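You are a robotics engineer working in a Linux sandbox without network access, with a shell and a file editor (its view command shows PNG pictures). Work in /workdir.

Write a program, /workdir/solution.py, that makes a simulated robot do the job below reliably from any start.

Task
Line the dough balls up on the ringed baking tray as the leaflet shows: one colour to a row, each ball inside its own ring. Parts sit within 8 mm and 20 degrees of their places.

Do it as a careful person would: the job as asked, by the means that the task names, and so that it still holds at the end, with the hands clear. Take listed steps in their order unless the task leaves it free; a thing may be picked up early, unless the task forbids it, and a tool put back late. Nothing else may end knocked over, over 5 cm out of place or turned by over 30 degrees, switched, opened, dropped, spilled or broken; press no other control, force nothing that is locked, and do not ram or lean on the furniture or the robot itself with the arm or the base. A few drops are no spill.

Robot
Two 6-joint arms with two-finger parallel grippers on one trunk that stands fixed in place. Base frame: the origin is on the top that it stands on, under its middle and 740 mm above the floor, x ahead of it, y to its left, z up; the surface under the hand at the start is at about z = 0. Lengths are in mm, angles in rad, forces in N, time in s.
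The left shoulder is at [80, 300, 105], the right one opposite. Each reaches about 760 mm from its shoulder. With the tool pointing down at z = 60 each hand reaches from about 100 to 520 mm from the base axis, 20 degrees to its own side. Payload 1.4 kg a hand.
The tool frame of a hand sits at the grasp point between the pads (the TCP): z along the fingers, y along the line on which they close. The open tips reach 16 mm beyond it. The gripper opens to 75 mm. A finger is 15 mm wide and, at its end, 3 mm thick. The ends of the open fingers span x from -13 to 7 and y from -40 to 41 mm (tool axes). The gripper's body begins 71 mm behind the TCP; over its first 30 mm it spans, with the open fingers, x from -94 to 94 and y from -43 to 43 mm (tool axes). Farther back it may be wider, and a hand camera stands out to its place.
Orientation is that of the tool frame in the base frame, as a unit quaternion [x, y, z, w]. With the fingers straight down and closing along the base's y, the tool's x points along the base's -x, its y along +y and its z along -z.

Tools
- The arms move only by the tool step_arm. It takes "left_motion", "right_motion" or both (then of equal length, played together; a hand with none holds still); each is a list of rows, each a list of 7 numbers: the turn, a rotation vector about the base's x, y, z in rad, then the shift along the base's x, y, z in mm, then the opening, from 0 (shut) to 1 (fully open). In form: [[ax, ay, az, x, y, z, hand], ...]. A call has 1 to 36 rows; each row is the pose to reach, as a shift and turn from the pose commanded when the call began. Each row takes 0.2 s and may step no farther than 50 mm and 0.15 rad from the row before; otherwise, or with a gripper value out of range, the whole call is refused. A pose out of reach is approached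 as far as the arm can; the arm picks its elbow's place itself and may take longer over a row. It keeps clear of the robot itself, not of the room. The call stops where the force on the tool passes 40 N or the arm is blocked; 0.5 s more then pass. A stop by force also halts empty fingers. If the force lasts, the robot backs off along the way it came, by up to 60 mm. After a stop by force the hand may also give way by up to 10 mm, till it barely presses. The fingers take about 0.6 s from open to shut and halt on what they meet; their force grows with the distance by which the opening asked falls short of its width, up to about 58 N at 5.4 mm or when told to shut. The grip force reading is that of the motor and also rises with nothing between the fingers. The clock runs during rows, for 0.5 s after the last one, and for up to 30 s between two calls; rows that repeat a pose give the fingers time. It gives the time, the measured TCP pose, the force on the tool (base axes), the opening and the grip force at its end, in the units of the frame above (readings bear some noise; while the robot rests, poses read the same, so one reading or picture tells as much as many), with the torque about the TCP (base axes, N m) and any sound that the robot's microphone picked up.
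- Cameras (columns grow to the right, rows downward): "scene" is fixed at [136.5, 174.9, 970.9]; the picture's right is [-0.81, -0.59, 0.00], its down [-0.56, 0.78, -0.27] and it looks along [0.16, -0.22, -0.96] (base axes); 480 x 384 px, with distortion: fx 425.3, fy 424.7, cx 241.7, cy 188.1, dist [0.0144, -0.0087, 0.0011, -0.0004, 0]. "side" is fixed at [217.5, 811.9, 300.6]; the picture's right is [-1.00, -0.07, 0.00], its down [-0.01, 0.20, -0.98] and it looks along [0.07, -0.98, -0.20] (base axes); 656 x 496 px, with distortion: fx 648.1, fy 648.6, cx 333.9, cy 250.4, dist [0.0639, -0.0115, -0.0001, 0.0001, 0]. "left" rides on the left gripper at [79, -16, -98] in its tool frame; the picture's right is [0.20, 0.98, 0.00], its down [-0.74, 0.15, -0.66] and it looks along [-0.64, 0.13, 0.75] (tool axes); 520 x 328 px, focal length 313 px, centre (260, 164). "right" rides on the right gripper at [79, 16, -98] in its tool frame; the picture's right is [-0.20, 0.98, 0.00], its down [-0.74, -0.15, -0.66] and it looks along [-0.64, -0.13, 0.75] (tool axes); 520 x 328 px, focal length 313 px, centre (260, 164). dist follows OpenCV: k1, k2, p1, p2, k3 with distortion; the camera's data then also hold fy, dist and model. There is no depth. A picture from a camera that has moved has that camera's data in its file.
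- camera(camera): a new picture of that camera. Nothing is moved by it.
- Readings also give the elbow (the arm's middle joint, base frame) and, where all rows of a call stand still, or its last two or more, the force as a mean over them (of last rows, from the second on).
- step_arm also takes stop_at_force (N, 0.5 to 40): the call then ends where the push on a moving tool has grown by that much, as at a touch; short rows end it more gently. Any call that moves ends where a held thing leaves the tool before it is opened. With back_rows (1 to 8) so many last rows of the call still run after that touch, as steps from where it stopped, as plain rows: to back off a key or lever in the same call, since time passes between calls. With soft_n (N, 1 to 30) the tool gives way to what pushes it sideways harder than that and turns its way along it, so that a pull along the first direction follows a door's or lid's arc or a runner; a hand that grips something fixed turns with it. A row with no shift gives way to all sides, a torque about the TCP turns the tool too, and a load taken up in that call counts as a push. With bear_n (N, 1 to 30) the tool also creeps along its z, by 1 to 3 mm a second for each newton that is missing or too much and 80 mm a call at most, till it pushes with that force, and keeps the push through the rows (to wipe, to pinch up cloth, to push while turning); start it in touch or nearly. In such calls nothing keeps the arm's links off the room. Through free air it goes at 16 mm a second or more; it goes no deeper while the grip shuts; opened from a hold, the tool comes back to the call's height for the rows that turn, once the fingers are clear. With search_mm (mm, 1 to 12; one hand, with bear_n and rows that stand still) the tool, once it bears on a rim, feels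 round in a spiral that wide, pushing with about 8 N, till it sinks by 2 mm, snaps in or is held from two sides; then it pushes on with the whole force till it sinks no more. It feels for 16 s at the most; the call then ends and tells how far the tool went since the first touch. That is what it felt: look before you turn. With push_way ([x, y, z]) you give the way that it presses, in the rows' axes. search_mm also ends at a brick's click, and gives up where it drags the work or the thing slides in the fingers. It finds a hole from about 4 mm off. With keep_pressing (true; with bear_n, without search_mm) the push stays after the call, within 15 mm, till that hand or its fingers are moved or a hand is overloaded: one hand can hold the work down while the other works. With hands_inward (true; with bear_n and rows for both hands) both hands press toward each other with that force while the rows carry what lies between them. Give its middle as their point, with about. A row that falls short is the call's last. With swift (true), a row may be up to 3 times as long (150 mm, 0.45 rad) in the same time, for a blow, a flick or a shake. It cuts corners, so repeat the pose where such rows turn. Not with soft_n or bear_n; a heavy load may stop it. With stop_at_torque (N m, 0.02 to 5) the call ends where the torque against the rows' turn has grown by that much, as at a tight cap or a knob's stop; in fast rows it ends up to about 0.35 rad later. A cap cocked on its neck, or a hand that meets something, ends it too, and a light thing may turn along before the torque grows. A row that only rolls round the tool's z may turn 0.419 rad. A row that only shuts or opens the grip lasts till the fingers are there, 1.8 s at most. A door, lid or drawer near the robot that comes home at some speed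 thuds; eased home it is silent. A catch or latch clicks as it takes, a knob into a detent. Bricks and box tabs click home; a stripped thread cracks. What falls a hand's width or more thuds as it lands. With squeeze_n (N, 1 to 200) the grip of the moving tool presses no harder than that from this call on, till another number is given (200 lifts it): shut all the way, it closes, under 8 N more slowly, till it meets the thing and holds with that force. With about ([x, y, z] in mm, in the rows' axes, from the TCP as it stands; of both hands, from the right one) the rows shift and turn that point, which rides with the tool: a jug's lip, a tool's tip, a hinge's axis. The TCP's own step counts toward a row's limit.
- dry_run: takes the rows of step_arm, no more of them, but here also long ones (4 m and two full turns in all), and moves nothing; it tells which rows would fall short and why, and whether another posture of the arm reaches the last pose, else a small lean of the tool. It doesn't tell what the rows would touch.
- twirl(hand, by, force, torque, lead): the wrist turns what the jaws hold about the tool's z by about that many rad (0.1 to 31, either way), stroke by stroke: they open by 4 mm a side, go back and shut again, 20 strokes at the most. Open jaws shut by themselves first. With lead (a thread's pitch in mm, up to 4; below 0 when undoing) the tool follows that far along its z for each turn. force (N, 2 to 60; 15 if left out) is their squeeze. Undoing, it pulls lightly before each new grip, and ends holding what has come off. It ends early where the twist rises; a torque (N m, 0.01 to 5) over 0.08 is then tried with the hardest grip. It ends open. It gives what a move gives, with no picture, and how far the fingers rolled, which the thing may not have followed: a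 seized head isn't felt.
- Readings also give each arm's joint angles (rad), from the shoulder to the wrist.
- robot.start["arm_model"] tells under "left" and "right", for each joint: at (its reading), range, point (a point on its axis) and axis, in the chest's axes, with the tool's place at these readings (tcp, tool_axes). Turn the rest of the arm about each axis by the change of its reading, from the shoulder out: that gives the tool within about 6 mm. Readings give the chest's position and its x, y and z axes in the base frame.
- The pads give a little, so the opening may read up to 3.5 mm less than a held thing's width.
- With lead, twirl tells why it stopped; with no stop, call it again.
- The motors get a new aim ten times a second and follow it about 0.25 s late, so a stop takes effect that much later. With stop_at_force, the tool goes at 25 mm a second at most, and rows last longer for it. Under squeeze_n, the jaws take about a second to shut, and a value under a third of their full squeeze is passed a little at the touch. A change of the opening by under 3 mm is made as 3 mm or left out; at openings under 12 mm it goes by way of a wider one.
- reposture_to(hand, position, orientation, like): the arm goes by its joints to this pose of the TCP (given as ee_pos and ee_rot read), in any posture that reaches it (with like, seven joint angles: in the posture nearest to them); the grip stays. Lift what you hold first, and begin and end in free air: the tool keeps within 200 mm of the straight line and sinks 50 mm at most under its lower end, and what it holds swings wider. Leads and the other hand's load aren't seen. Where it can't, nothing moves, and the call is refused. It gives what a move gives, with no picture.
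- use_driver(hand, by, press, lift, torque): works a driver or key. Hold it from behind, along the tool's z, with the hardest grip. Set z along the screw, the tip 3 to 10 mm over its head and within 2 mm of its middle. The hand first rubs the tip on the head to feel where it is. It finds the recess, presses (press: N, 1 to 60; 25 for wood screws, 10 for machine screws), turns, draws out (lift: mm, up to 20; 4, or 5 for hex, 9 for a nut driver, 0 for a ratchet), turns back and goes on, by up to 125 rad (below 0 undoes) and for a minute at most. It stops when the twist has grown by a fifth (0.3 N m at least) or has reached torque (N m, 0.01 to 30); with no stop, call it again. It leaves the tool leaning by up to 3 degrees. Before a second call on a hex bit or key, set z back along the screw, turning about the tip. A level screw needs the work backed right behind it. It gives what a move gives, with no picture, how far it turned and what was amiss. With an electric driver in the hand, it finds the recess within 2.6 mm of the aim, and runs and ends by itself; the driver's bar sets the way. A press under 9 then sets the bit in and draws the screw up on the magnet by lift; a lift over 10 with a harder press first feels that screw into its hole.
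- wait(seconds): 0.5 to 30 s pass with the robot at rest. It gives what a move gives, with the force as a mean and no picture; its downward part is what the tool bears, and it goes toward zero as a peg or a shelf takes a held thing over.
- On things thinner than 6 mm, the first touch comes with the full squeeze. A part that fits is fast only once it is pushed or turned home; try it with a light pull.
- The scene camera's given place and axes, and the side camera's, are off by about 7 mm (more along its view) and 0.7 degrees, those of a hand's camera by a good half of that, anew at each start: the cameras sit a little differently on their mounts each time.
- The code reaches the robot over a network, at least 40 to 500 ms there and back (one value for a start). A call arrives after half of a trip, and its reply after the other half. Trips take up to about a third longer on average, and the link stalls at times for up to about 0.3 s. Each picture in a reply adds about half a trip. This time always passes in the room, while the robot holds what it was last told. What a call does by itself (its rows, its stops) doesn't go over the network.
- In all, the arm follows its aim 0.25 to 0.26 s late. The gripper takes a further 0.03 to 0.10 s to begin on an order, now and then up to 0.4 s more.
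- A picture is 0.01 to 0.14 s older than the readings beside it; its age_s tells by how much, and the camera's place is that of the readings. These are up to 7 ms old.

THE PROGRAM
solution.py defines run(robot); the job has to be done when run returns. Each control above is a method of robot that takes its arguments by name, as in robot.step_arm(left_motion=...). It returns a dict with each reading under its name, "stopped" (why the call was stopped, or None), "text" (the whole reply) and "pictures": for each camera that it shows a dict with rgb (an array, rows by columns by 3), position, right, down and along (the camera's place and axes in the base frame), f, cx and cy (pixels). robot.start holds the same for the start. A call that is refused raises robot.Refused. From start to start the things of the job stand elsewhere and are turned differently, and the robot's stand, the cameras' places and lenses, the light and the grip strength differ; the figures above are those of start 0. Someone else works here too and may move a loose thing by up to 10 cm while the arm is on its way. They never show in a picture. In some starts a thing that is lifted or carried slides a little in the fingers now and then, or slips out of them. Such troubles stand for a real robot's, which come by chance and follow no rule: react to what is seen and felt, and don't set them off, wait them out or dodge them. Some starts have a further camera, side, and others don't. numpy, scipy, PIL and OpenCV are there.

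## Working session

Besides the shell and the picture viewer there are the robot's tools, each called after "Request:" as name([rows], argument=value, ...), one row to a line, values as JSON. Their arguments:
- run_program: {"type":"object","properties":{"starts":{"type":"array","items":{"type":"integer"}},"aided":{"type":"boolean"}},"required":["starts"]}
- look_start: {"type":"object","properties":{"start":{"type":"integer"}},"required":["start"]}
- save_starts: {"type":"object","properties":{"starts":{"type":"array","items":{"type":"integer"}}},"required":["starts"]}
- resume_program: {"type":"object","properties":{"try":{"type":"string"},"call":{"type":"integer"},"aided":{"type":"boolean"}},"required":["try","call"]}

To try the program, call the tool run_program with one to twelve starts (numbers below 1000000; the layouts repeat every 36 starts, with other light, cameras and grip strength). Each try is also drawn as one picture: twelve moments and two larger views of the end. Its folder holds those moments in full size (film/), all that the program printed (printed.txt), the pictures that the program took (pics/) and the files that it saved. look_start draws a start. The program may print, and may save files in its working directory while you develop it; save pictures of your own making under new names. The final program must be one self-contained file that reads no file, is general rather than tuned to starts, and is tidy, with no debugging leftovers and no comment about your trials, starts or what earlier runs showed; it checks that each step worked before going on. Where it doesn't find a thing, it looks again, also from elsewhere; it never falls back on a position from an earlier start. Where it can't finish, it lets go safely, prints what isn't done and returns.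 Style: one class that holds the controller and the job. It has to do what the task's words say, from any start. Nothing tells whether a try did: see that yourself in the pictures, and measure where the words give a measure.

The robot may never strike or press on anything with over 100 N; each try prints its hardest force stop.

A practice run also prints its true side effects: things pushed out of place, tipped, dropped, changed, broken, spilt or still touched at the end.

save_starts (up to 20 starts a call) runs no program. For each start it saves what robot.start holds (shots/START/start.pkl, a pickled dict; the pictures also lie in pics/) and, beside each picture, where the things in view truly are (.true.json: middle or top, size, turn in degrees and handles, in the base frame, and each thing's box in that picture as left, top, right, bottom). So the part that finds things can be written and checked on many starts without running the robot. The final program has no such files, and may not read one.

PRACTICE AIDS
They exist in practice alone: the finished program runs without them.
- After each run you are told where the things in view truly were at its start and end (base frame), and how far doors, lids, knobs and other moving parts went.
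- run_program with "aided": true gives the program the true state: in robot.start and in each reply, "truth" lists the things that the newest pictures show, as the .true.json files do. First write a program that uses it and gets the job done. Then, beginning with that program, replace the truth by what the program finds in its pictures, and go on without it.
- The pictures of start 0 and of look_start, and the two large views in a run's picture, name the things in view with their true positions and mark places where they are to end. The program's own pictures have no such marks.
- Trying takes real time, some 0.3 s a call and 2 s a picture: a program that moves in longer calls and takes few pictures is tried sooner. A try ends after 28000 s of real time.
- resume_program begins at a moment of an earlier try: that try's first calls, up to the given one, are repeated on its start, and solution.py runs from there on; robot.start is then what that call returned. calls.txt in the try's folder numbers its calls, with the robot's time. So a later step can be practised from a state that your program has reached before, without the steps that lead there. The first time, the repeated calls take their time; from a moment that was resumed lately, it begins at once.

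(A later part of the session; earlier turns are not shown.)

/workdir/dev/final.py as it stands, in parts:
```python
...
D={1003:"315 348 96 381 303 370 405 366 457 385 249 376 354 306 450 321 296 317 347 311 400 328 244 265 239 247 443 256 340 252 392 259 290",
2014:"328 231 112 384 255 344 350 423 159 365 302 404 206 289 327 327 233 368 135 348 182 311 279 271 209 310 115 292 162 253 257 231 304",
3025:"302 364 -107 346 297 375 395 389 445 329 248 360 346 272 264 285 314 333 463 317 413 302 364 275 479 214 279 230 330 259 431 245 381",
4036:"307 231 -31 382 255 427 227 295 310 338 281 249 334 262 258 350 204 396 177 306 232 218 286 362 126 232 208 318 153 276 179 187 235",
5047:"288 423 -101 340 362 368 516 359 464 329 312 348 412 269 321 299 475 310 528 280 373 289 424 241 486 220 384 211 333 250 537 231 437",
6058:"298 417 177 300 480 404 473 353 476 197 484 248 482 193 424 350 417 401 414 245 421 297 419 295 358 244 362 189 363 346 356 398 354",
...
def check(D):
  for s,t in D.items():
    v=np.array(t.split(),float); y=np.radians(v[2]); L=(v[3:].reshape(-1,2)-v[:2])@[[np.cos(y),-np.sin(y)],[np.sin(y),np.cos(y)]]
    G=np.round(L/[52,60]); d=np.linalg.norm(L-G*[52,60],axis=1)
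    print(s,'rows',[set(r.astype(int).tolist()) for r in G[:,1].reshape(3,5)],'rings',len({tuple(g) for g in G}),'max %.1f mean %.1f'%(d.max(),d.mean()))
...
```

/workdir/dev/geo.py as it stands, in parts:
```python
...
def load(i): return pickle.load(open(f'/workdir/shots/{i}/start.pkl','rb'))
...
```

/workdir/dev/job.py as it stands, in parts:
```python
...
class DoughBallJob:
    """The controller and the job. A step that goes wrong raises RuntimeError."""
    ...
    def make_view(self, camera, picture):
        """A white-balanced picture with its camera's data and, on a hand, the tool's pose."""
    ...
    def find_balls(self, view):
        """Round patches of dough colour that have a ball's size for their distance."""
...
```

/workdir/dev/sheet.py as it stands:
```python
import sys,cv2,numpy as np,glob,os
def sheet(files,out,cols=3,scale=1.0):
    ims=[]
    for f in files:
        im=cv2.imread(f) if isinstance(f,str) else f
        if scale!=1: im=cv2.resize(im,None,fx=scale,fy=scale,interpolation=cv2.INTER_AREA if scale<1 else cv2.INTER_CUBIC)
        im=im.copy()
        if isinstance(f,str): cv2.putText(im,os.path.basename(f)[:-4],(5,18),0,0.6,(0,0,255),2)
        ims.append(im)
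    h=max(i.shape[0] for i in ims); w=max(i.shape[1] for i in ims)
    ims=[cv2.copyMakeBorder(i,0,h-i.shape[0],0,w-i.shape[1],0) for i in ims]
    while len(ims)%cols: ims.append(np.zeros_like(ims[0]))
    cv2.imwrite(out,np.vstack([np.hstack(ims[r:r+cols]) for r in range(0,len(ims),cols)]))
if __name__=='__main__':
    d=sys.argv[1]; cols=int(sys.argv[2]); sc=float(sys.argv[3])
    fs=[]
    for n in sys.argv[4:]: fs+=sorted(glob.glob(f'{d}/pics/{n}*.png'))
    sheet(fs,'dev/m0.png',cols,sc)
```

View /workdir/dev/m0.png

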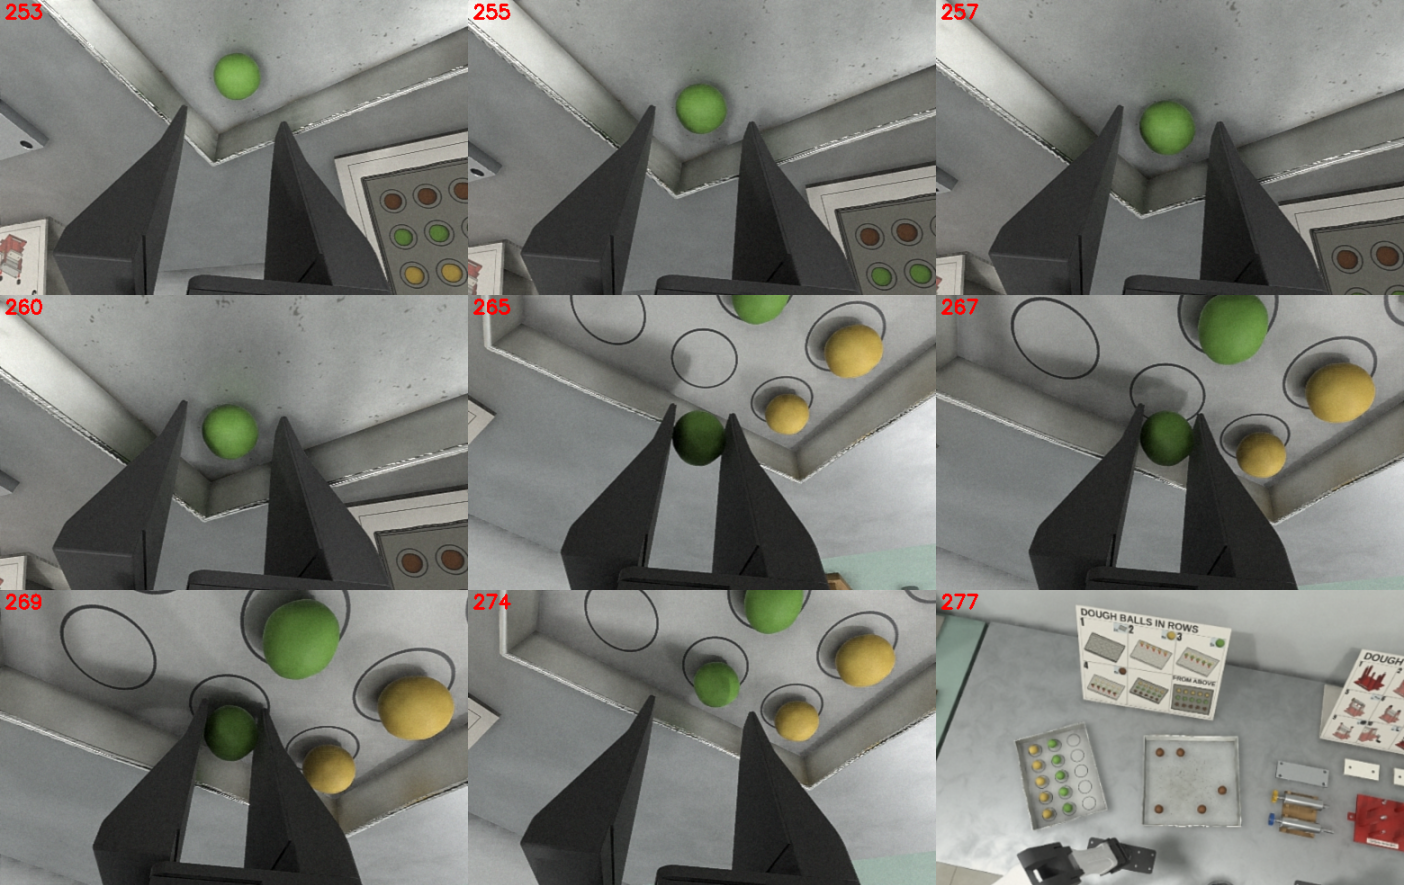

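```bash
cd /workdir && cat > dev/t1.py <<'E'
import sys,json,glob; sys.path.insert(0,'dev')
from job import *
np.set_printoptions(suppress=True,precision=1,linewidth=160)
d='runs/033_start12124/pics/'
print(open(d+'274_left.json').read()[:400].replace('\n',' '))
J=DoughBallJob.__new__(DoughBallJob)
def view(n):
    p=json.load(open(d+f'{n}_left.json')); p['rgb']=cv2.imread(d+f'{n}_left.png')[...,::-1]
    v=J.make_view('x',p); v.camera='left'; return v
for n in (265,267,269,274):
    v=view(n); print(n,'cam',v.position,[(b.colour[0],b.centre.round(1).tolist(),round(b.roundness,2)) for b in J.find_balls(v)])
E
python3 dev/t1.py; python3 - <<'E'
import numpy as np,sys; sys.path.insert(0,'/workdir/dev')
from final import D
v=np.array(D[12124].split(),float); y=np.radians(v[2]); L=(v[3:].reshape(-1,2)-v[:2])@[[np.cos(y),-np.sin(y)],[np.sin(y),np.cos(y)]]
G=np.round(L/[52,60]); print(np.c_[v[3:].reshape(-1,2),(L-G*[52,60]).round(1)])
E
sed -n 235,250p runs/033_start12124/calls.txt | tr '\n' ';'
```

```text
{"position": [285.0, 505.9, 150.7], "right": [-0.8391, 0.5425, -0.0398], "down": [0.3187, 0.5497, 0.7722], "along": [0.4408, 0.6352, -0.6341], "f": 313.0, "cx": 260.0, "cy": 164.0, "age_s": 0.111}
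265 cam [285.2 508.2 152.4] [('g', [298.4, 571.1, 13.4], np.float64(0.5)), ('y', [269.5, 618.9, 22.9], np.float64(0.92)), ('y', [313.5, 644.2, 23.8], np.float64(1.0))]
267 cam [284.2 507.7 120.1] [('g', [297.6, 566.7, 16.8], np.float64(0.75)), ('y', [269.1, 617.8, 21.5], np.float64(0.88)), ('g', [344.5, 593.5, 32.5], np.float64(0.81)), ('y', [313.4, 642.2, 23.3], np.float64(1.0))]
269 cam [285.  507.3 106.2] [('g', [298.2, 565.3, 16.3], np.float64(0.95)), ('y', [269.8, 616.5, 21.2], np.float64(0.84)), ('g', [345.2, 592.9, 18.7], np.float64(0.84)), ('y', [314.0, 639.9, 23.3], np.float64(0.98))]
274 cam [285.  505.9 150.7] [('g', [295.3, 572.8, 17.4], np.float64(0.5)), ('y', [266.7, 621.6, 24.7], np.float64(0.92)), ('g', [341.3, 598.7, 21.0], np.float64(0.95)), ('y', [310.7, 647.4, 25.5], np.float64(1.0))]
[[ 2.70e+02  6.08e+02  8.00e-01 -2.20e+00]
 [ 3.16e+02  6.33e+02  4.00e-01 -2.70e+00]
 [ 2.24e+02  5.84e+02  7.00e-01 -2.60e+00]
 [ 1.33e+02  5.35e+02  0.00e+00 -2.10e+00]
 [ 1.79e+02  5.59e+02  1.00e-01 -1.70e+00]
 [ 3.46e+02  5.83e+02 -2.60e+00 -4.50e+00]
 [ 2.54e+02  5.31e+02 -9.00e-01 -1.80e+00]
 [ 2.99e+02  5.56e+02 -4.00e-01 -2.70e+00]
 [ 2.07e+02  5.07e+02 -2.00e-01 -2.60e+00]
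 [ 1.62e+02  4.82e+02 -7.00e-01 -1.70e+00]
 [ 2.35e+02  4.54e+02 -0.00e+00 -2.70e+00]
 [ 3.72e+02  5.27e+02  8.00e-01 -2.80e+00]
 [ 2.82e+02  4.76e+02  2.00e-01 -1.00e-01]
 [ 1.90e+02  4.30e+02 -1.00e+00 -2.60e+00]
 [ 3.28e+02  5.02e+02 -7.00e-01 -1.40e+00]]
235 316.9 s step_arm;236 317.0 s camera;237 318.2 s step_arm;238 319.4 s step_arm;239 321.7 s step_arm;240 321.9 s camera;241 323.0 s step_arm;242 328.1 s step_arm;243 328.2 s camera;244 329.3 s dry_run;245 329.4 s dry_run;246 333.4 s step_arm;247 337.3 s step_arm;248 337.4 s camera;249 339.4 s step_arm;250 339.5 s camera;
```

Request:
run_program(starts=[36000,72002,108003,144005,180008,216011,252012,288014,324018,360020,396023,432027])

```text
start 36000: the program ran to its end; ended at 744 s after 564 calls; force stops 0; side effects: none; picture: runs/034_start36000/film.png
truly, at the start (base frame, mm): ringed baking tray middle [291.0, 172.0, 14.0], turned 170.0 degrees; chilled dough ball middle [288.0, -100.0, 16.0], turned -12.0 degrees; chilled dough ball middle [408.0, -45.0, 16.0], turned 85.0 degrees; chilled dough ball middle [343.0, -166.0, 16.0], turned 131.0 degrees; chilled dough ball middle [401.0, -167.0, 16.0], turned -136.0 degrees; chilled dough ball middle [343.0, -103.0, 16.0], turned -90.0 degrees; chilled dough ball middle [463.0, -231.0, 16.0], turned -2.0 degrees; chilled dough ball middle [406.0, -105.0, 16.0], turned -159.0 degrees; chilled dough ball middle [402.0, -228.0, 16.0], turned -109.0 degrees; chilled dough ball middle [343.0, -41.0, 16.0], turned -172.0 degrees; chilled dough ball middle [282.0, -225.0, 16.0], turned -110.0 degrees; chilled dough ball middle [286.0, -166.0, 16.0], turned -88.0 degrees; chilled dough ball middle [343.0, -229.0, 16.0], turned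 -68.0 degrees; chilled dough ball middle [463.0, -106.0, 16.0], turned -18.0 degrees; chilled dough ball middle [288.0, -40.0, 16.0], turned 176.0 degrees; chilled dough ball middle [464.0, -43.0, 16.0], turned -44.0 degrees
truly, at the end (base frame, mm): ringed baking tray middle [291.0, 172.0, 14.0], turned 170.0 degrees; chilled dough ball middle [403.0, 213.0, 16.0], turned -58.0 degrees; chilled dough ball middle [201.0, 252.0, 16.0], turned 178.0 degrees; chilled dough ball middle [252.0, 243.0, 16.0], turned -75.0 degrees; chilled dough ball middle [302.0, 233.0, 16.0], turned 36.0 degrees; chilled dough ball middle [354.0, 223.0, 16.0], turned -104.0 degrees; chilled dough ball middle [392.0, 155.0, 16.0], turned -26.0 degrees; chilled dough ball middle [240.0, 182.0, 16.0], turned -38.0 degrees; chilled dough ball middle [293.0, 173.0, 16.0], turned -113.0 degrees; chilled dough ball middle [189.0, 192.0, 16.0], turned 108.0 degrees; chilled dough ball middle [341.0, 164.0, 16.0], turned 34.0 degrees; chilled dough ball middle [280.0, 114.0, 16.0], turned 37.0 degrees; chilled dough ball middle [178.0, 132.0, 16.0], turned -101.0 degrees; chilled dough ball middle [382.0, 95.0, 16.0], turned 27.0 degrees; chilled dough ball middle [231.0, 124.0, 16.0], turned -174.0 degrees; chilled dough ball middle [333.0, 102.0, 16.0], turned -21.0 degrees
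Done: each ball lies in a ring of its colour's row.

start 72002: the program ran to its end; ended at 609 s after 362 calls; force stops 0; side effects: none; picture: runs/034_start72002/film.png
truly, at the start (base frame, mm): ringed baking tray middle [312.0, 432.0, 14.0], turned 64.0 degrees; chilled dough ball middle [186.0, 21.0, 16.0], turned 9.0 degrees; chilled dough ball middle [279.0, 116.0, 16.0], turned 106.0 degrees; chilled dough ball middle [262.0, -20.0, 16.0], turned 153.0 degrees; chilled dough ball middle [316.0, 0.0, 16.0], turned -115.0 degrees; chilled dough ball middle [239.0, 39.0, 16.0], turned -69.0 degrees; chilled dough ball middle [397.0, -38.0, 16.0], turned 19.0 degrees; chilled dough ball middle [298.0, 59.0, 16.0], turned -138.0 degrees; chilled dough ball middle [339.0, -57.0, 16.0], turned -88.0 degrees; chilled dough ball middle [217.0, 96.0, 16.0], turned -151.0 degrees; chilled dough ball middle [226.0, -98.0, 16.0], turned -88.0 degrees; chilled dough ball middle [209.0, -41.0, 16.0], turned -67.0 degrees; chilled dough ball middle [284.0, -79.0, 16.0], turned -47.0 degrees; chilled dough ball middle [352.0, 79.0, 16.0], turned 3.0 degrees; chilled dough ball middle [165.0, 78.0, 16.0], turned -163.0 degrees; chilled dough ball middle [331.0, 138.0, 16.0], turned -23.0 degrees
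truly, at the end (base frame, mm): ringed baking tray middle [312.0, 432.0, 14.0], turned 64.0 degrees; chilled dough ball middle [390.0, 453.0, 16.0], turned 100.0 degrees; chilled dough ball middle [322.0, 313.0, 16.0], turned 170.0 degrees; chilled dough ball middle [369.0, 407.0, 16.0], turned -130.0 degrees; chilled dough ball middle [412.0, 501.0, 16.0], turned -19.0 degrees; chilled dough ball middle [344.0, 359.0, 16.0], turned -2.0 degrees; chilled dough ball middle [268.0, 337.0, 16.0], turned -18.0 degrees; chilled dough ball middle [313.0, 433.0, 16.0], turned -65.0 degrees; chilled dough ball middle [290.0, 386.0, 16.0], turned -108.0 degrees; chilled dough ball middle [335.0, 479.0, 16.0], turned -66.0 degrees; chilled dough ball middle [357.0, 527.0, 16.0], turned -60.0 degrees; chilled dough ball middle [280.0, 504.0, 16.0], turned 45.0 degrees; chilled dough ball middle [213.0, 364.0, 16.0], turned -55.0 degrees; chilled dough ball middle [259.0, 458.0, 16.0], turned 79.0 degrees; chilled dough ball middle [304.0, 552.0, 16.0], turned -57.0 degrees; chilled dough ball middle [237.0, 412.0, 16.0], turned 39.0 degrees
Done: each ball lies in a ring of its colour's row.

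start 108003: the program ran to its end; ended at 624 s after 478 calls; force stops 0; side effects: none; picture: runs/034_start108003/film.png
truly, at the start (base frame, mm): ringed baking tray middle [313.0, 395.0, 14.0], turned 144.0 degrees; chilled dough ball middle [170.0, -61.0, 16.0], turned -1.0 degrees; chilled dough ball middle [277.0, 17.0, 16.0], turned 96.0 degrees; chilled dough ball middle [237.0, -114.0, 16.0], turned 143.0 degrees; chilled dough ball middle [294.0, -104.0, 16.0], turned -125.0 degrees; chilled dough ball middle [224.0, -52.0, 16.0], turned -79.0 degrees; chilled dough ball middle [367.0, -154.0, 16.0], turned 9.0 degrees; chilled dough ball middle [287.0, -42.0, 16.0], turned -148.0 degrees; chilled dough ball middle [307.0, -163.0, 16.0], turned -98.0 degrees; chilled dough ball middle [213.0, 8.0, 16.0], turned -160.0 degrees; chilled dough ball middle [188.0, -184.0, 16.0], turned -98.0 degrees; chilled dough ball middle [181.0, -125.0, 16.0], turned -76.0 degrees; chilled dough ball middle [249.0, -176.0, 16.0], turned -57.0 degrees; chilled dough ball middle [343.0, -32.0, 16.0], turned -6.0 degrees; chilled dough ball middle [158.0, -1.0, 16.0], turned -173.0 degrees; chilled dough ball middle [332.0, 30.0, 16.0], turned -33.0 degrees
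truly, at the end (base frame, mm): ringed baking tray middle [313.0, 395.0, 14.0], turned 144.0 degrees; chilled dough ball middle [348.0, 445.0, 16.0], turned 96.0 degrees; chilled dough ball middle [390.0, 413.0, 16.0], turned 164.0 degrees; chilled dough ball middle [437.0, 382.0, 16.0], turned -85.0 degrees; chilled dough ball middle [264.0, 503.0, 16.0], turned 6.0 degrees; chilled dough ball middle [306.0, 473.0, 16.0], turned 16.0 degrees; chilled dough ball middle [396.0, 335.0, 16.0], turned 76.0 degrees; chilled dough ball middle [314.0, 395.0, 16.0], turned -74.0 degrees; chilled dough ball middle [228.0, 456.0, 16.0], turned 8.0 degrees; chilled dough ball middle [270.0, 424.0, 16.0], turned -71.0 degrees; chilled dough ball middle [354.0, 364.0, 16.0], turned -5.0 degrees; chilled dough ball middle [233.0, 376.0, 16.0], turned 71.0 degrees; chilled dough ball middle [192.0, 406.0, 16.0], turned 37.0 degrees; chilled dough ball middle [360.0, 287.0, 16.0], turned 94.0 degrees; chilled dough ball middle [276.0, 347.0, 16.0], turned -93.0 degrees; chilled dough ball middle [318.0, 316.0, 16.0], turned 15.0 degrees
Done: each ball lies in a ring of its colour's row.

start 144005: the program ran to its end; ended at 623 s after 409 calls; force stops 0; side effects: none; picture: runs/034_start144005/film.png
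truly, at the start (base frame, mm): ringed baking tray middle [289.0, 292.0, 14.0], turned 103.0 degrees; chilled dough ball middle [174.0, -36.0, 16.0], turned -4.0 degrees; chilled dough ball middle [286.0, 36.0, 16.0], turned 93.0 degrees; chilled dough ball middle [239.0, -93.0, 16.0], turned 140.0 degrees; chilled dough ball middle [296.0, -85.0, 16.0], turned -128.0 degrees; chilled dough ball middle [229.0, -30.0, 16.0], turned -82.0 degrees; chilled dough ball middle [366.0, -139.0, 16.0], turned 6.0 degrees; chilled dough ball middle [292.0, -24.0, 16.0], turned -151.0 degrees; chilled dough ball middle [306.0, -145.0, 16.0], turned -101.0 degrees; chilled dough ball middle [221.0, 31.0, 16.0], turned -164.0 degrees; chilled dough ball middle [186.0, -160.0, 16.0], turned -101.0 degrees; chilled dough ball middle [182.0, -101.0, 16.0], turned -79.0 degrees; chilled dough ball middle [248.0, -155.0, 16.0], turned -60.0 degrees; chilled dough ball middle [349.0, -16.0, 16.0], turned -9.0 degrees; chilled dough ball middle [166.0, 25.0, 16.0], turned -176.0 degrees; chilled dough ball middle [341.0, 46.0, 16.0], turned -36.0 degrees
truly, at the end (base frame, mm): ringed baking tray middle [289.0, 292.0, 14.0], turned 103.0 degrees; chilled dough ball middle [359.0, 253.0, 16.0], turned 59.0 degrees; chilled dough ball middle [347.0, 305.0, 16.0], turned 122.0 degrees; chilled dough ball middle [371.0, 202.0, 16.0], turned -153.0 degrees; chilled dough ball middle [325.0, 405.0, 16.0], turned 4.0 degrees; chilled dough ball middle [337.0, 355.0, 16.0], turned -8.0 degrees; chilled dough ball middle [308.0, 190.0, 16.0], turned 72.0 degrees; chilled dough ball middle [301.0, 241.0, 16.0], turned -111.0 degrees; chilled dough ball middle [267.0, 392.0, 16.0], turned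 -33.0 degrees; chilled dough ball middle [278.0, 341.0, 16.0], turned -94.0 degrees; chilled dough ball middle [288.0, 292.0, 16.0], turned 41.0 degrees; chilled dough ball middle [241.0, 228.0, 16.0], turned 6.0 degrees; chilled dough ball middle [208.0, 379.0, 16.0], turned -13.0 degrees; chilled dough ball middle [253.0, 177.0, 16.0], turned 41.0 degrees; chilled dough ball middle [229.0, 277.0, 16.0], turned -113.0 degrees; chilled dough ball middle [220.0, 329.0, 16.0], turned 39.0 degrees
Done: each ball lies in a ring of its colour's row.

start 180008: the program ran to its end; ended at 495 s after 397 calls; force stops 0; side effects: none; picture: runs/034_start180008/film.png
truly, at the start (base frame, mm): ringed baking tray middle [250.0, 66.0, 14.0], turned -12.0 degrees; chilled dough ball middle [222.0, -213.0, 16.0], turned -20.0 degrees; chilled dough ball middle [349.0, -175.0, 16.0], turned 76.0 degrees; chilled dough ball middle [267.0, -286.0, 16.0], turned 123.0 degrees; chilled dough ball middle [325.0, -295.0, 16.0], turned -144.0 degrees; chilled dough ball middle [276.0, -223.0, 16.0], turned -99.0 degrees; chilled dough ball middle [376.0, -367.0, 16.0], turned -10.0 degrees; chilled dough ball middle [338.0, -235.0, 16.0], turned -168.0 degrees; chilled dough ball middle [317.0, -355.0, 16.0], turned -118.0 degrees; chilled dough ball middle [286.0, -162.0, 16.0], turned 180.0 degrees; chilled dough ball middle [198.0, -335.0, 16.0], turned -118.0 degrees; chilled dough ball middle [211.0, -278.0, 16.0], turned -96.0 degrees; chilled dough ball middle [258.0, -348.0, 16.0], turned -76.0 degrees; chilled dough ball middle [395.0, -244.0, 16.0], turned -26.0 degrees; chilled dough ball middle [231.0, -153.0, 16.0], turned 168.0 degrees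; chilled dough ball middle [405.0, -182.0, 16.0], turned -52.0 degrees
truly, at the end (base frame, mm): ringed baking tray middle [247.0, 70.0, 14.0], turned -13.0 degrees; chilled dough ball middle [160.0, 150.0, 16.0], turned -46.0 degrees; chilled dough ball middle [362.0, 105.0, 16.0], turned 125.0 degrees; chilled dough ball middle [312.0, 115.0, 16.0], turned -143.0 degrees; chilled dough ball middle [261.0, 127.0, 16.0], turned -172.0 degrees; chilled dough ball middle [211.0, 139.0, 16.0], turned -140.0 degrees; chilled dough ball middle [298.0, 58.0, 16.0], turned 115.0 degrees; chilled dough ball middle [199.0, 82.0, 16.0], turned -109.0 degrees; chilled dough ball middle [248.0, 71.0, 16.0], turned 17.0 degrees; chilled dough ball middle [148.0, 92.0, 16.0], turned -150.0 degrees; chilled dough ball middle [348.0, 48.0, 16.0], turned 102.0 degrees; chilled dough ball middle [336.0, -11.0, 16.0], turned -70.0 degrees; chilled dough ball middle [286.0, 1.0, 16.0], turned -8.0 degrees; chilled dough ball middle [183.0, 23.0, 16.0], turned 34.0 degrees; chilled dough ball middle [134.0, 34.0, 16.0], turned 170.0 degrees; chilled dough ball middle [234.0, 10.0, 16.0], turned -11.0 degrees
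Done: each ball lies in a ring of its colour's row.

start 216011: the program ran to its end; ended at 434 s after 357 calls; force stops 0; side effects: none; picture: runs/034_start216011/film.png
truly, at the start (base frame, mm): ringed baking tray middle [355.0, 478.0, 14.0], turned -102.0 degrees; chilled dough ball middle [159.0, 12.0, 16.0], turned 19.0 degrees; chilled dough ball middle [235.0, 121.0, 16.0], turned 115.0 degrees; chilled dough ball middle [241.0, -16.0, 16.0], turned 162.0 degrees; chilled dough ball middle [291.0, 13.0, 16.0], turned -106.0 degrees; chilled dough ball middle [208.0, 38.0, 16.0], turned -60.0 degrees; chilled dough ball middle [376.0, -11.0, 16.0], turned 28.0 degrees; chilled dough ball middle [263.0, 68.0, 16.0], turned -129.0 degrees; chilled dough ball middle [323.0, -39.0, 16.0], turned -79.0 degrees; chilled dough ball middle [177.0, 91.0, 16.0], turned -141.0 degrees; chilled dough ball middle [218.0, -98.0, 16.0], turned -79.0 degrees; chilled dough ball middle [192.0, -45.0, 16.0], turned -57.0 degrees; chilled dough ball middle [273.0, -70.0, 16.0], turned -37.0 degrees; chilled dough ball middle [313.0, 96.0, 16.0], turned 13.0 degrees; chilled dough ball middle [129.0, 64.0, 16.0], turned -153.0 degrees; chilled dough ball middle [282.0, 151.0, 16.0], turned -14.0 degrees
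truly, at the end (base frame, mm): ringed baking tray middle [354.0, 478.0, 14.0], turned -101.0 degrees; chilled dough ball middle [433.0, 569.0, 16.0], turned 31.0 degrees; chilled dough ball middle [424.0, 517.0, 16.0], turned -171.0 degrees; chilled dough ball middle [405.0, 417.0, 16.0], turned -122.0 degrees; chilled dough ball middle [393.0, 364.0, 16.0], turned -26.0 degrees; chilled dough ball middle [414.0, 467.0, 16.0], turned 24.0 degrees; chilled dough ball middle [376.0, 581.0, 16.0], turned 112.0 degrees; chilled dough ball middle [365.0, 530.0, 16.0], turned -45.0 degrees; chilled dough ball middle [334.0, 378.0, 16.0], turned -49.0 degrees; chilled dough ball middle [343.0, 427.0, 16.0], turned -59.0 degrees; chilled dough ball middle [352.0, 479.0, 16.0], turned 19.0 degrees; chilled dough ball middle [304.0, 538.0, 16.0], turned 50.0 degrees; chilled dough ball middle [273.0, 388.0, 16.0], turned 45.0 degrees; chilled dough ball middle [315.0, 593.0, 16.0], turned 97.0 degrees; chilled dough ball middle [284.0, 439.0, 16.0], turned -52.0 degrees; chilled dough ball middle [295.0, 491.0, 16.0], turned 56.0 degrees
Done: each ball lies in a ring of its colour's row.

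start 252012: the program ran to its end; ended at 457 s after 341 calls; force stops 0; side effects: none; picture: runs/034_start252012/film.png
truly, at the start (base frame, mm): ringed baking tray middle [274.0, 542.0, 14.0], turned -113.0 degrees; chilled dough ball middle [180.0, 192.0, 16.0], turned -6.0 degrees; chilled dough ball middle [294.0, 259.0, 16.0], turned 91.0 degrees; chilled dough ball middle [242.0, 132.0, 16.0], turned 138.0 degrees; chilled dough ball middle [300.0, 137.0, 16.0], turned -130.0 degrees; chilled dough ball middle [235.0, 195.0, 16.0], turned -84.0 degrees; chilled dough ball middle [367.0, 80.0, 16.0], turned 4.0 degrees; chilled dough ball middle [298.0, 199.0, 16.0], turned -153.0 degrees; chilled dough ball middle [307.0, 77.0, 16.0], turned -103.0 degrees; chilled dough ball middle [229.0, 256.0, 16.0], turned -166.0 degrees; chilled dough ball middle [187.0, 67.0, 16.0], turned -104.0 degrees; chilled dough ball middle [185.0, 126.0, 16.0], turned -82.0 degrees; chilled dough ball middle [248.0, 70.0, 16.0], turned -62.0 degrees; chilled dough ball middle [355.0, 204.0, 16.0], turned -12.0 degrees; chilled dough ball middle [174.0, 252.0, 16.0], turned -178.0 degrees; chilled dough ball middle [350.0, 267.0, 16.0], turned -38.0 degrees
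truly, at the end (base frame, mm): ringed baking tray middle [274.0, 542.0, 14.0], turned -113.0 degrees; chilled dough ball middle [373.0, 615.0, 16.0], turned -47.0 degrees; chilled dough ball middle [349.0, 567.0, 16.0], turned 162.0 degrees; chilled dough ball middle [290.0, 423.0, 16.0], turned -150.0 degrees; chilled dough ball middle [310.0, 472.0, 16.0], turned -61.0 degrees; chilled dough ball middle [331.0, 520.0, 16.0], turned -14.0 degrees; chilled dough ball middle [316.0, 639.0, 16.0], turned 93.0 degrees; chilled dough ball middle [275.0, 544.0, 16.0], turned -81.0 degrees; chilled dough ball middle [233.0, 447.0, 16.0], turned -4.0 degrees; chilled dough ball middle [254.0, 496.0, 16.0], turned -106.0 degrees; chilled dough ball middle [295.0, 591.0, 16.0], turned 11.0 degrees; chilled dough ball middle [239.0, 613.0, 16.0], turned 35.0 degrees; chilled dough ball middle [178.0, 470.0, 16.0], turned 45.0 degrees; chilled dough ball middle [199.0, 518.0, 16.0], turned 65.0 degrees; chilled dough ball middle [262.0, 663.0, 16.0], turned -137.0 degrees; chilled dough ball middle [219.0, 567.0, 16.0], turned 27.0 degrees
Done: each ball lies in a ring of its colour's row.

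start 288014: the program ran to its end; ended at 1150 s after 784 calls; force stops 0; side effects: none; picture: runs/034_start288014/film.png
truly, at the start (base frame, mm): ringed baking tray middle [327.0, 206.0, 14.0], turned 166.0 degrees; chilled dough ball middle [277.0, -143.0, 16.0], turned -15.0 degrees; chilled dough ball middle [400.0, -94.0, 16.0], turned 82.0 degrees; chilled dough ball middle [329.0, -211.0, 16.0], turned 128.0 degrees; chilled dough ball middle [387.0, -215.0, 16.0], turned -139.0 degrees; chilled dough ball middle [332.0, -148.0, 16.0], turned -94.0 degrees; chilled dough ball middle [445.0, -282.0, 16.0], turned -5.0 degrees; chilled dough ball middle [394.0, -154.0, 16.0], turned -162.0 degrees; chilled dough ball middle [384.0, -276.0, 16.0], turned -112.0 degrees; chilled dough ball middle [336.0, -87.0, 16.0], turned -175.0 degrees; chilled dough ball middle [264.0, -267.0, 16.0], turned -113.0 degrees; chilled dough ball middle [272.0, -208.0, 16.0], turned -91.0 degrees; chilled dough ball middle [325.0, -274.0, 16.0], turned -71.0 degrees; chilled dough ball middle [452.0, -158.0, 16.0], turned -21.0 degrees; chilled dough ball middle [281.0, -82.0, 16.0], turned 173.0 degrees; chilled dough ball middle [456.0, -96.0, 16.0], turned -47.0 degrees
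truly, at the end (base frame, mm): ringed baking tray middle [327.0, 206.0, 14.0], turned 166.0 degrees; chilled dough ball middle [391.0, 252.0, 16.0], turned 120.0 degrees; chilled dough ball middle [443.0, 241.0, 16.0], turned -133.0 degrees; chilled dough ball middle [291.0, 276.0, 16.0], turned -60.0 degrees; chilled dough ball middle [239.0, 288.0, 16.0], turned 30.0 degrees; chilled dough ball middle [341.0, 264.0, 16.0], turned -147.0 degrees; chilled dough ball middle [428.0, 182.0, 16.0], turned 176.0 degrees; chilled dough ball middle [227.0, 231.0, 16.0], turned -177.0 degrees; chilled dough ball middle [329.0, 204.0, 16.0], turned -42.0 degrees; chilled dough ball middle [375.0, 195.0, 16.0], turned -33.0 degrees; chilled dough ball middle [276.0, 219.0, 16.0], turned 54.0 degrees; chilled dough ball middle [313.0, 149.0, 16.0], turned -115.0 degrees; chilled dough ball middle [365.0, 137.0, 16.0], turned -103.0 degrees; chilled dough ball middle [213.0, 173.0, 16.0], turned 66.0 degrees; chilled dough ball middle [412.0, 124.0, 16.0], turned -29.0 degrees; chilled dough ball middle [261.0, 160.0, 16.0], turned -148.0 degrees
Done: each ball lies in a ring of its colour's row.

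start 324018: the program ran to its end; ended at 820 s after 568 calls; force stops 0; side effects: none; picture: runs/034_start324018/film.png
truly, at the start (base frame, mm): ringed baking tray middle [326.0, 247.0, 14.0], turned -44.0 degrees; chilled dough ball middle [230.0, -76.0, 16.0], turned -14.0 degrees; chilled dough ball middle [352.0, -24.0, 16.0], turned 83.0 degrees; chilled dough ball middle [284.0, -143.0, 16.0], turned 130.0 degrees; chilled dough ball middle [342.0, -145.0, 16.0], turned -138.0 degrees; chilled dough ball middle [285.0, -80.0, 16.0], turned -92.0 degrees; chilled dough ball middle [401.0, -211.0, 16.0], turned -4.0 degrees; chilled dough ball middle [348.0, -84.0, 16.0], turned -161.0 degrees; chilled dough ball middle [340.0, -206.0, 16.0], turned -111.0 degrees; chilled dough ball middle [287.0, -18.0, 16.0], turned -173.0 degrees; chilled dough ball middle [220.0, -200.0, 16.0], turned -111.0 degrees; chilled dough ball middle [227.0, -141.0, 16.0], turned -89.0 degrees; chilled dough ball middle [282.0, -206.0, 16.0], turned -69.0 degrees; chilled dough ball middle [405.0, -87.0, 16.0], turned -19.0 degrees; chilled dough ball middle [232.0, -15.0, 16.0], turned 174.0 degrees; chilled dough ball middle [408.0, -24.0, 16.0], turned -46.0 degrees
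truly, at the end (base frame, mm): ringed baking tray middle [326.0, 247.0, 14.0], turned -44.0 degrees; chilled dough ball middle [334.0, 327.0, 16.0], turned 59.0 degrees; chilled dough ball middle [406.0, 255.0, 16.0], turned -143.0 degrees; chilled dough ball middle [368.0, 290.0, 16.0], turned 123.0 degrees; chilled dough ball middle [443.0, 217.0, 16.0], turned -15.0 degrees; chilled dough ball middle [293.0, 362.0, 16.0], turned 55.0 degrees; chilled dough ball middle [400.0, 174.0, 16.0], turned 12.0 degrees; chilled dough ball middle [326.0, 247.0, 16.0], turned -26.0 degrees; chilled dough ball middle [363.0, 212.0, 16.0], turned -6.0 degrees; chilled dough ball middle [290.0, 283.0, 16.0], turned -104.0 degrees; chilled dough ball middle [251.0, 319.0, 16.0], turned 40.0 degrees; chilled dough ball middle [358.0, 131.0, 16.0], turned 43.0 degrees; chilled dough ball middle [247.0, 239.0, 16.0], turned 12.0 degrees; chilled dough ball middle [207.0, 275.0, 16.0], turned -17.0 degrees; chilled dough ball middle [283.0, 203.0, 16.0], turned -147.0 degrees; chilled dough ball middle [320.0, 167.0, 16.0], turned -122.0 degrees
Looking again: the fingers do not come to rest round the brown ball.
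Done: each ball lies in a ring of its colour's row.

start 360020: the program ran to its end; ended at 518 s after 358 calls; force stops 0; side effects: none; picture: runs/034_start360020/film.png
truly, at the start (base frame, mm): ringed baking tray middle [209.0, 539.0, 14.0], turned -4.0 degrees; chilled dough ball middle [187.0, 162.0, 16.0], turned -12.0 degrees; chilled dough ball middle [308.0, 217.0, 16.0], turned 85.0 degrees; chilled dough ball middle [242.0, 96.0, 16.0], turned 131.0 degrees; chilled dough ball middle [301.0, 95.0, 16.0], turned -136.0 degrees; chilled dough ball middle [242.0, 159.0, 16.0], turned -90.0 degrees; chilled dough ball middle [362.0, 31.0, 16.0], turned -2.0 degrees; chilled dough ball middle [305.0, 157.0, 16.0], turned -159.0 degrees; chilled dough ball middle [301.0, 34.0, 16.0], turned -109.0 degrees; chilled dough ball middle [243.0, 221.0, 16.0], turned -172.0 degrees; chilled dough ball middle [181.0, 37.0, 16.0], turned -110.0 degrees; chilled dough ball middle [185.0, 96.0, 16.0], turned -88.0 degrees; chilled dough ball middle [242.0, 33.0, 16.0], turned -68.0 degrees; chilled dough ball middle [363.0, 156.0, 16.0], turned -18.0 degrees; chilled dough ball middle [188.0, 223.0, 16.0], turned 176.0 degrees; chilled dough ball middle [364.0, 219.0, 16.0], turned -44.0 degrees
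truly, at the end (base frame, mm): ringed baking tray middle [209.0, 539.0, 14.0], turned -4.0 degrees; chilled dough ball middle [213.0, 599.0, 16.0], turned 105.0 degrees; chilled dough ball middle [110.0, 606.0, 16.0], turned 150.0 degrees; chilled dough ball middle [266.0, 596.0, 16.0], turned -120.0 degrees; chilled dough ball middle [319.0, 589.0, 16.0], turned -81.0 degrees; chilled dough ball middle [161.0, 602.0, 16.0], turned 26.0 degrees; chilled dough ball middle [107.0, 546.0, 16.0], turned 121.0 degrees; chilled dough ball middle [263.0, 537.0, 16.0], turned -76.0 degrees; chilled dough ball middle [208.0, 540.0, 16.0], turned -1.0 degrees; chilled dough ball middle [315.0, 531.0, 16.0], turned -99.0 degrees; chilled dough ball middle [158.0, 544.0, 16.0], turned 30.0 degrees; chilled dough ball middle [154.0, 483.0, 16.0], turned 41.0 degrees; chilled dough ball middle [205.0, 477.0, 16.0], turned 44.0 degrees; chilled dough ball middle [257.0, 475.0, 16.0], turned 53.0 degrees; chilled dough ball middle [102.0, 484.0, 16.0], turned -126.0 degrees; chilled dough ball middle [311.0, 471.0, 16.0], turned -13.0 degrees
Done: each ball lies in a ring of its colour's row.

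start 396023: the program ran to its end; ended at 735 s after 601 calls; force stops 0; side effects: none; picture: runs/034_start396023/film.png
truly, at the start (base frame, mm): ringed baking tray middle [294.0, 279.0, 14.0], turned -101.0 degrees; chilled dough ball middle [203.0, -128.0, 16.0], turned -7.0 degrees; chilled dough ball middle [319.0, -63.0, 16.0], turned 90.0 degrees; chilled dough ball middle [265.0, -189.0, 16.0], turned 137.0 degrees; chilled dough ball middle [323.0, -185.0, 16.0], turned -131.0 degrees; chilled dough ball middle [259.0, -126.0, 16.0], turned -85.0 degrees; chilled dough ball middle [389.0, -243.0, 16.0], turned 3.0 degrees; chilled dough ball middle [322.0, -123.0, 16.0], turned -154.0 degrees; chilled dough ball middle [328.0, -245.0, 16.0], turned -104.0 degrees; chilled dough ball middle [254.0, -65.0, 16.0], turned -167.0 degrees; chilled dough ball middle [209.0, -253.0, 16.0], turned -104.0 degrees; chilled dough ball middle [208.0, -194.0, 16.0], turned -83.0 degrees; chilled dough ball middle [270.0, -252.0, 16.0], turned -63.0 degrees; chilled dough ball middle [379.0, -119.0, 16.0], turned -13.0 degrees; chilled dough ball middle [199.0, -68.0, 16.0], turned -179.0 degrees; chilled dough ball middle [375.0, -56.0, 16.0], turned -39.0 degrees
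truly, at the end (base frame, mm): ringed baking tray middle [294.0, 279.0, 14.0], turned -101.0 degrees; chilled dough ball middle [344.0, 216.0, 16.0], turned 139.0 degrees; chilled dough ball middle [363.0, 318.0, 16.0], turned -137.0 degrees; chilled dough ball middle [372.0, 369.0, 16.0], turned -171.0 degrees; chilled dough ball middle [334.0, 165.0, 16.0], turned -52.0 degrees; chilled dough ball middle [353.0, 268.0, 16.0], turned 81.0 degrees; chilled dough ball middle [313.0, 380.0, 16.0], turned 55.0 degrees; chilled dough ball middle [295.0, 279.0, 16.0], turned -177.0 degrees; chilled dough ball middle [284.0, 228.0, 16.0], turned 34.0 degrees; chilled dough ball middle [304.0, 330.0, 16.0], turned -98.0 degrees; chilled dough ball middle [274.0, 177.0, 16.0], turned 15.0 degrees; chilled dough ball middle [254.0, 392.0, 16.0], turned 4.0 degrees; chilled dough ball middle [215.0, 191.0, 16.0], turned 25.0 degrees; chilled dough ball middle [235.0, 289.0, 16.0], turned 85.0 degrees; chilled dough ball middle [246.0, 342.0, 16.0], turned -97.0 degrees; chilled dough ball middle [225.0, 239.0, 16.0], turned -102.0 degrees
Done: each ball lies in a ring of its colour's row.

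start 432027: the program ran to its end; ended at 812 s after 555 calls; force stops 0; side effects: none; picture: runs/034_start432027/film.png
truly, at the start (base frame, mm): ringed baking tray middle [335.0, 200.0, 14.0], turned -100.0 degrees; chilled dough ball middle [255.0, -142.0, 16.0], turned -4.0 degrees; chilled dough ball middle [367.0, -71.0, 16.0], turned 93.0 degrees; chilled dough ball middle [319.0, -199.0, 16.0], turned 140.0 degrees; chilled dough ball middle [377.0, -192.0, 16.0], turned -128.0 degrees; chilled dough ball middle [310.0, -137.0, 16.0], turned -82.0 degrees; chilled dough ball middle [447.0, -247.0, 16.0], turned 6.0 degrees; chilled dough ball middle [373.0, -130.0, 16.0], turned -151.0 degrees; chilled dough ball middle [386.0, -252.0, 16.0], turned -101.0 degrees; chilled dough ball middle [302.0, -76.0, 16.0], turned -164.0 degrees; chilled dough ball middle [267.0, -266.0, 16.0], turned -102.0 degrees; chilled dough ball middle [263.0, -207.0, 16.0], turned -80.0 degrees; chilled dough ball middle [328.0, -262.0, 16.0], turned -60.0 degrees; chilled dough ball middle [430.0, -123.0, 16.0], turned -10.0 degrees; chilled dough ball middle [247.0, -82.0, 16.0], turned -176.0 degrees; chilled dough ball middle [422.0, -61.0, 16.0], turned -36.0 degrees
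truly, at the end (base frame, mm): ringed baking tray middle [335.0, 200.0, 14.0], turned -100.0 degrees; chilled dough ball middle [412.0, 290.0, 16.0], turned 115.0 degrees; chilled dough ball middle [385.0, 137.0, 16.0], turned 170.0 degrees; chilled dough ball middle [395.0, 189.0, 16.0], turned -146.0 degrees; chilled dough ball middle [379.0, 89.0, 16.0], turned -93.0 degrees; chilled dough ball middle [404.0, 240.0, 16.0], turned 2.0 degrees; chilled dough ball middle [354.0, 301.0, 16.0], turned 121.0 degrees; chilled dough ball middle [317.0, 98.0, 16.0], turned -121.0 degrees; chilled dough ball middle [335.0, 200.0, 16.0], turned -2.0 degrees; chilled dough ball middle [345.0, 252.0, 16.0], turned -23.0 degrees; chilled dough ball middle [326.0, 151.0, 16.0], turned 35.0 degrees; chilled dough ball middle [266.0, 160.0, 16.0], turned -96.0 degrees; chilled dough ball middle [257.0, 110.0, 16.0], turned -1.0 degrees; chilled dough ball middle [275.0, 213.0, 16.0], turned 118.0 degrees; chilled dough ball middle [284.0, 262.0, 16.0], turned -122.0 degrees; chilled dough ball middle [295.0, 312.0, 16.0], turned 111.0 degrees
Done: each ball lies in a ring of its colour's row.
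```

```bash
cd /workdir && cat > dev/final2.py <<'E'
import sys; sys.path.insert(0,'/workdir/dev')
from final import check
check({36000:"291 172 170 403 213 201 252 252 243 302 233 354 223 392 155 240 182 293 173 189 192 341 164 280 114 178 132 382 95 231 124 333 102",
72002:"312 432 64 390 453 322 313 369 407 412 501 344 359 268 337 313 433 290 386 335 479 357 527 280 504 213 364 259 458 304 552 237 412",
108003:"313 395 144 348 445 390 413 437 382 264 503 306 473 396 335 314 395 228 456 270 424 354 364 233 376 192 406 360 287 276 347 318 316",
144005:"289 292 103 359 253 347 305 371 202 325 405 337 355 308 190 301 241 267 392 278 341 288 292 241 228 208 379 253 177 229 277 220 329",
180008:"247 70 -13 160 150 362 105 312 115 261 127 211 139 298 58 199 82 248 71 148 92 348 48 336 -11 286 1 183 23 134 34 234 10",
216011:"354 478 -101 433 569 424 517 405 417 393 364 414 467 376 581 365 530 334 378 343 427 352 479 304 538 273 388 315 593 284 439 295 491",
252012:"274 542 -113 373 615 349 567 290 423 310 472 331 520 316 639 275 544 233 447 254 496 295 591 239 613 178 470 199 518 262 663 219 567",
288014:"327 206 166 391 252 443 241 291 276 239 288 341 264 428 182 227 231 329 204 375 195 276 219 313 149 365 137 213 173 412 124 261 160",
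324018:"326 247 -44 334 327 406 255 368 290 443 217 293 362 400 174 326 247 363 212 290 283 251 319 358 131 247 239 207 275 283 203 320 167",
360020:"209 539 -4 213 599 110 606 266 596 319 589 161 602 107 546 263 537 208 540 315 531 158 544 154 483 205 477 257 475 102 484 311 471",
396023:"294 279 -101 344 216 363 318 372 369 334 165 353 268 313 380 295 279 284 228 304 330 274 177 254 392 215 191 235 289 246 342 225 239",
432027:"335 200 -100 412 290 385 137 395 189 379 89 404 240 354 301 317 98 335 200 345 252 326 151 266 160 257 110 275 213 284 262 295 312"})
E
python3 dev/final2.py; md5sum solution.py dev/job.py; python3 - <<'E'
import sys,glob,cv2; sys.path.insert(0,'dev')
from sheet import sheet
ims=[]
for d in sorted(glob.glob('runs/034_*')):
    f=sorted(glob.glob(d+'/pics/*_scene.png'),key=lambda f:int(f.split('/')[-1].split('_')[0]))[-1]
    im=cv2.imread(f); im=cv2.resize(im,(480,384)); cv2.putText(im,d.split('start')[1],(5,22),0,.7,(0,0,255),2); ims.append(im)
sheet(ims,'dev/m0.png',4,0.75)
fs=sorted(glob.glob('runs/034_start324018/pics/*.png'),key=lambda f:int(f.split('/')[-1].split('_')[0])); I=[k for k,f in enumerate(fs) if 'scene' in f]; print([fs[i][-14:] for i in I])
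i=I[-2]; ims=[]
for f in fs[i-9:i]:
    im=cv2.imread(f); cv2.putText(im,f.split('/')[-1][:3],(5,20),0,.7,(0,0,255),2); ims.append(im)
sheet(ims,'dev/m1.png',3,0.6)
E
```

```text
36000 rows [{-1}, {0}, {1}] rings 15 max 3.5 mean 1.9
72002 rows [{-1}, {0}, {1}] rings 15 max 3.3 mean 1.4
108003 rows [{-1}, {0}, {1}] rings 15 max 4.6 mean 1.8
144005 rows [{-1}, {0}, {1}] rings 15 max 4.4 mean 1.7
180008 rows [{1}, {0}, {-1}] rings 15 max 2.7 mean 1.6
216011 rows [{1}, {0}, {-1}] rings 15 max 2.7 mean 1.6
252012 rows [{1}, {0}, {-1}] rings 15 max 3.2 mean 1.6
288014 rows [{-1}, {0}, {1}] rings 15 max 2.9 mean 1.6
324018 rows [{1}, {0}, {-1}] rings 15 max 3.8 mean 1.3
360020 rows [{1}, {0}, {-1}] rings 15 max 3.3 mean 1.7
396023 rows [{1}, {0}, {-1}] rings 15 max 2.7 mean 0.9
432027 rows [{1}, {0}, {-1}] rings 15 max 3.5 mean 1.5
b4bbe176b7f658b032335062c67ff268  solution.py
b4bbe176b7f658b032335062c67ff268  dev/job.py
['/000_scene.png', '/011_scene.png', '/030_scene.png', '/467_scene.png', '/618_scene.png']
```

View /workdir/dev/m0.png

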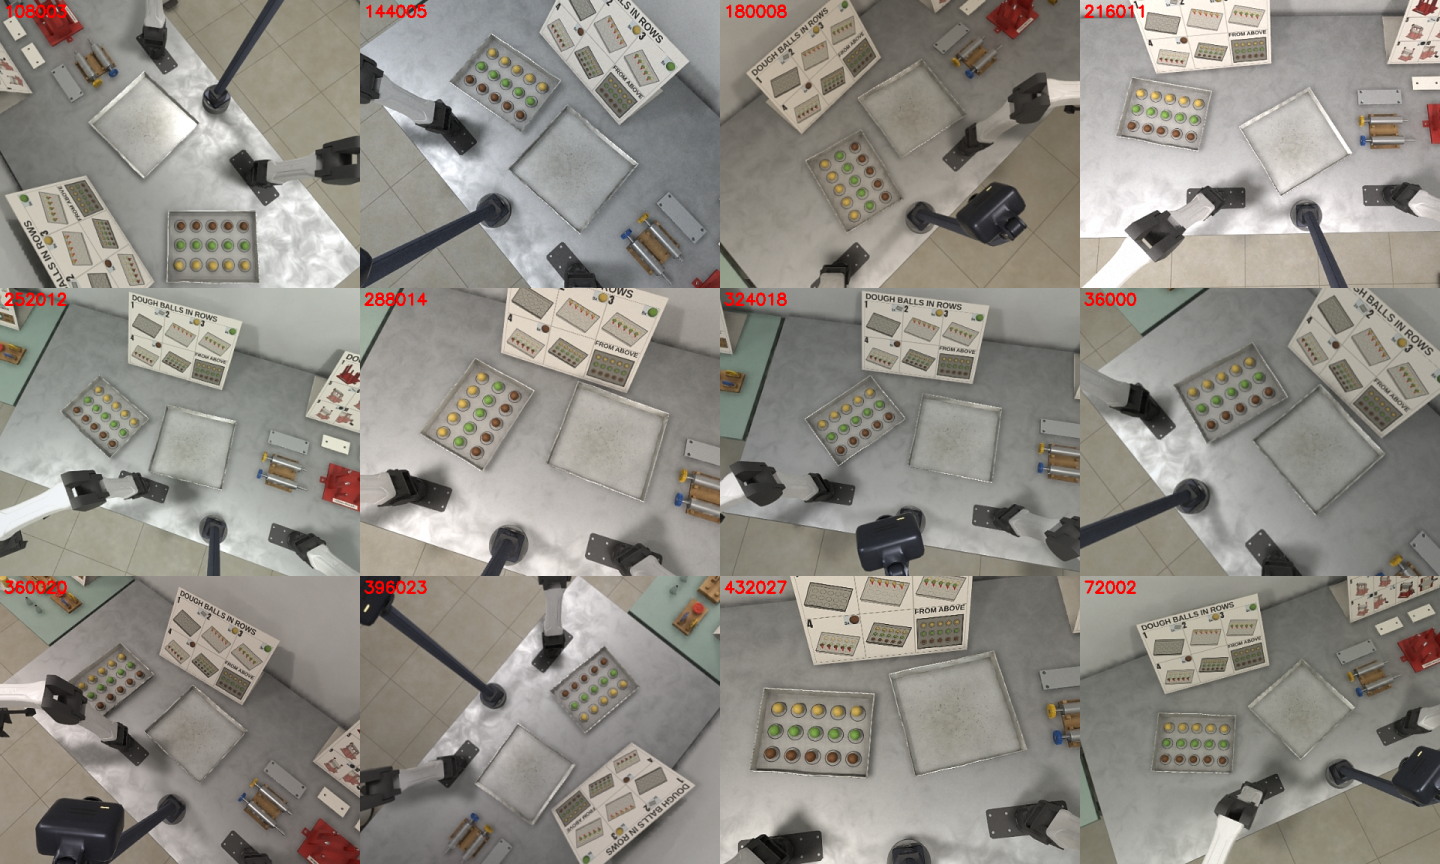

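View /workdir/dev/m1.png

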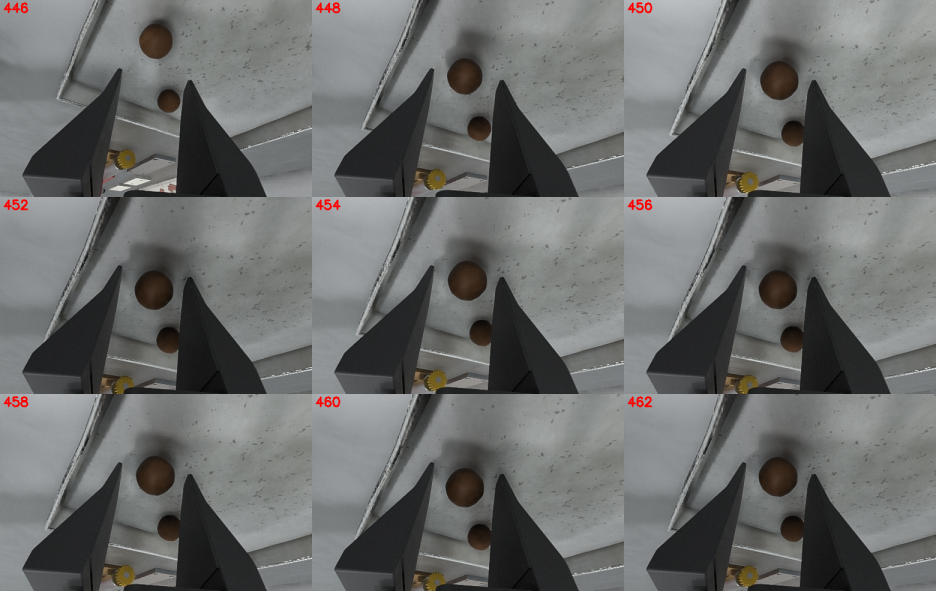

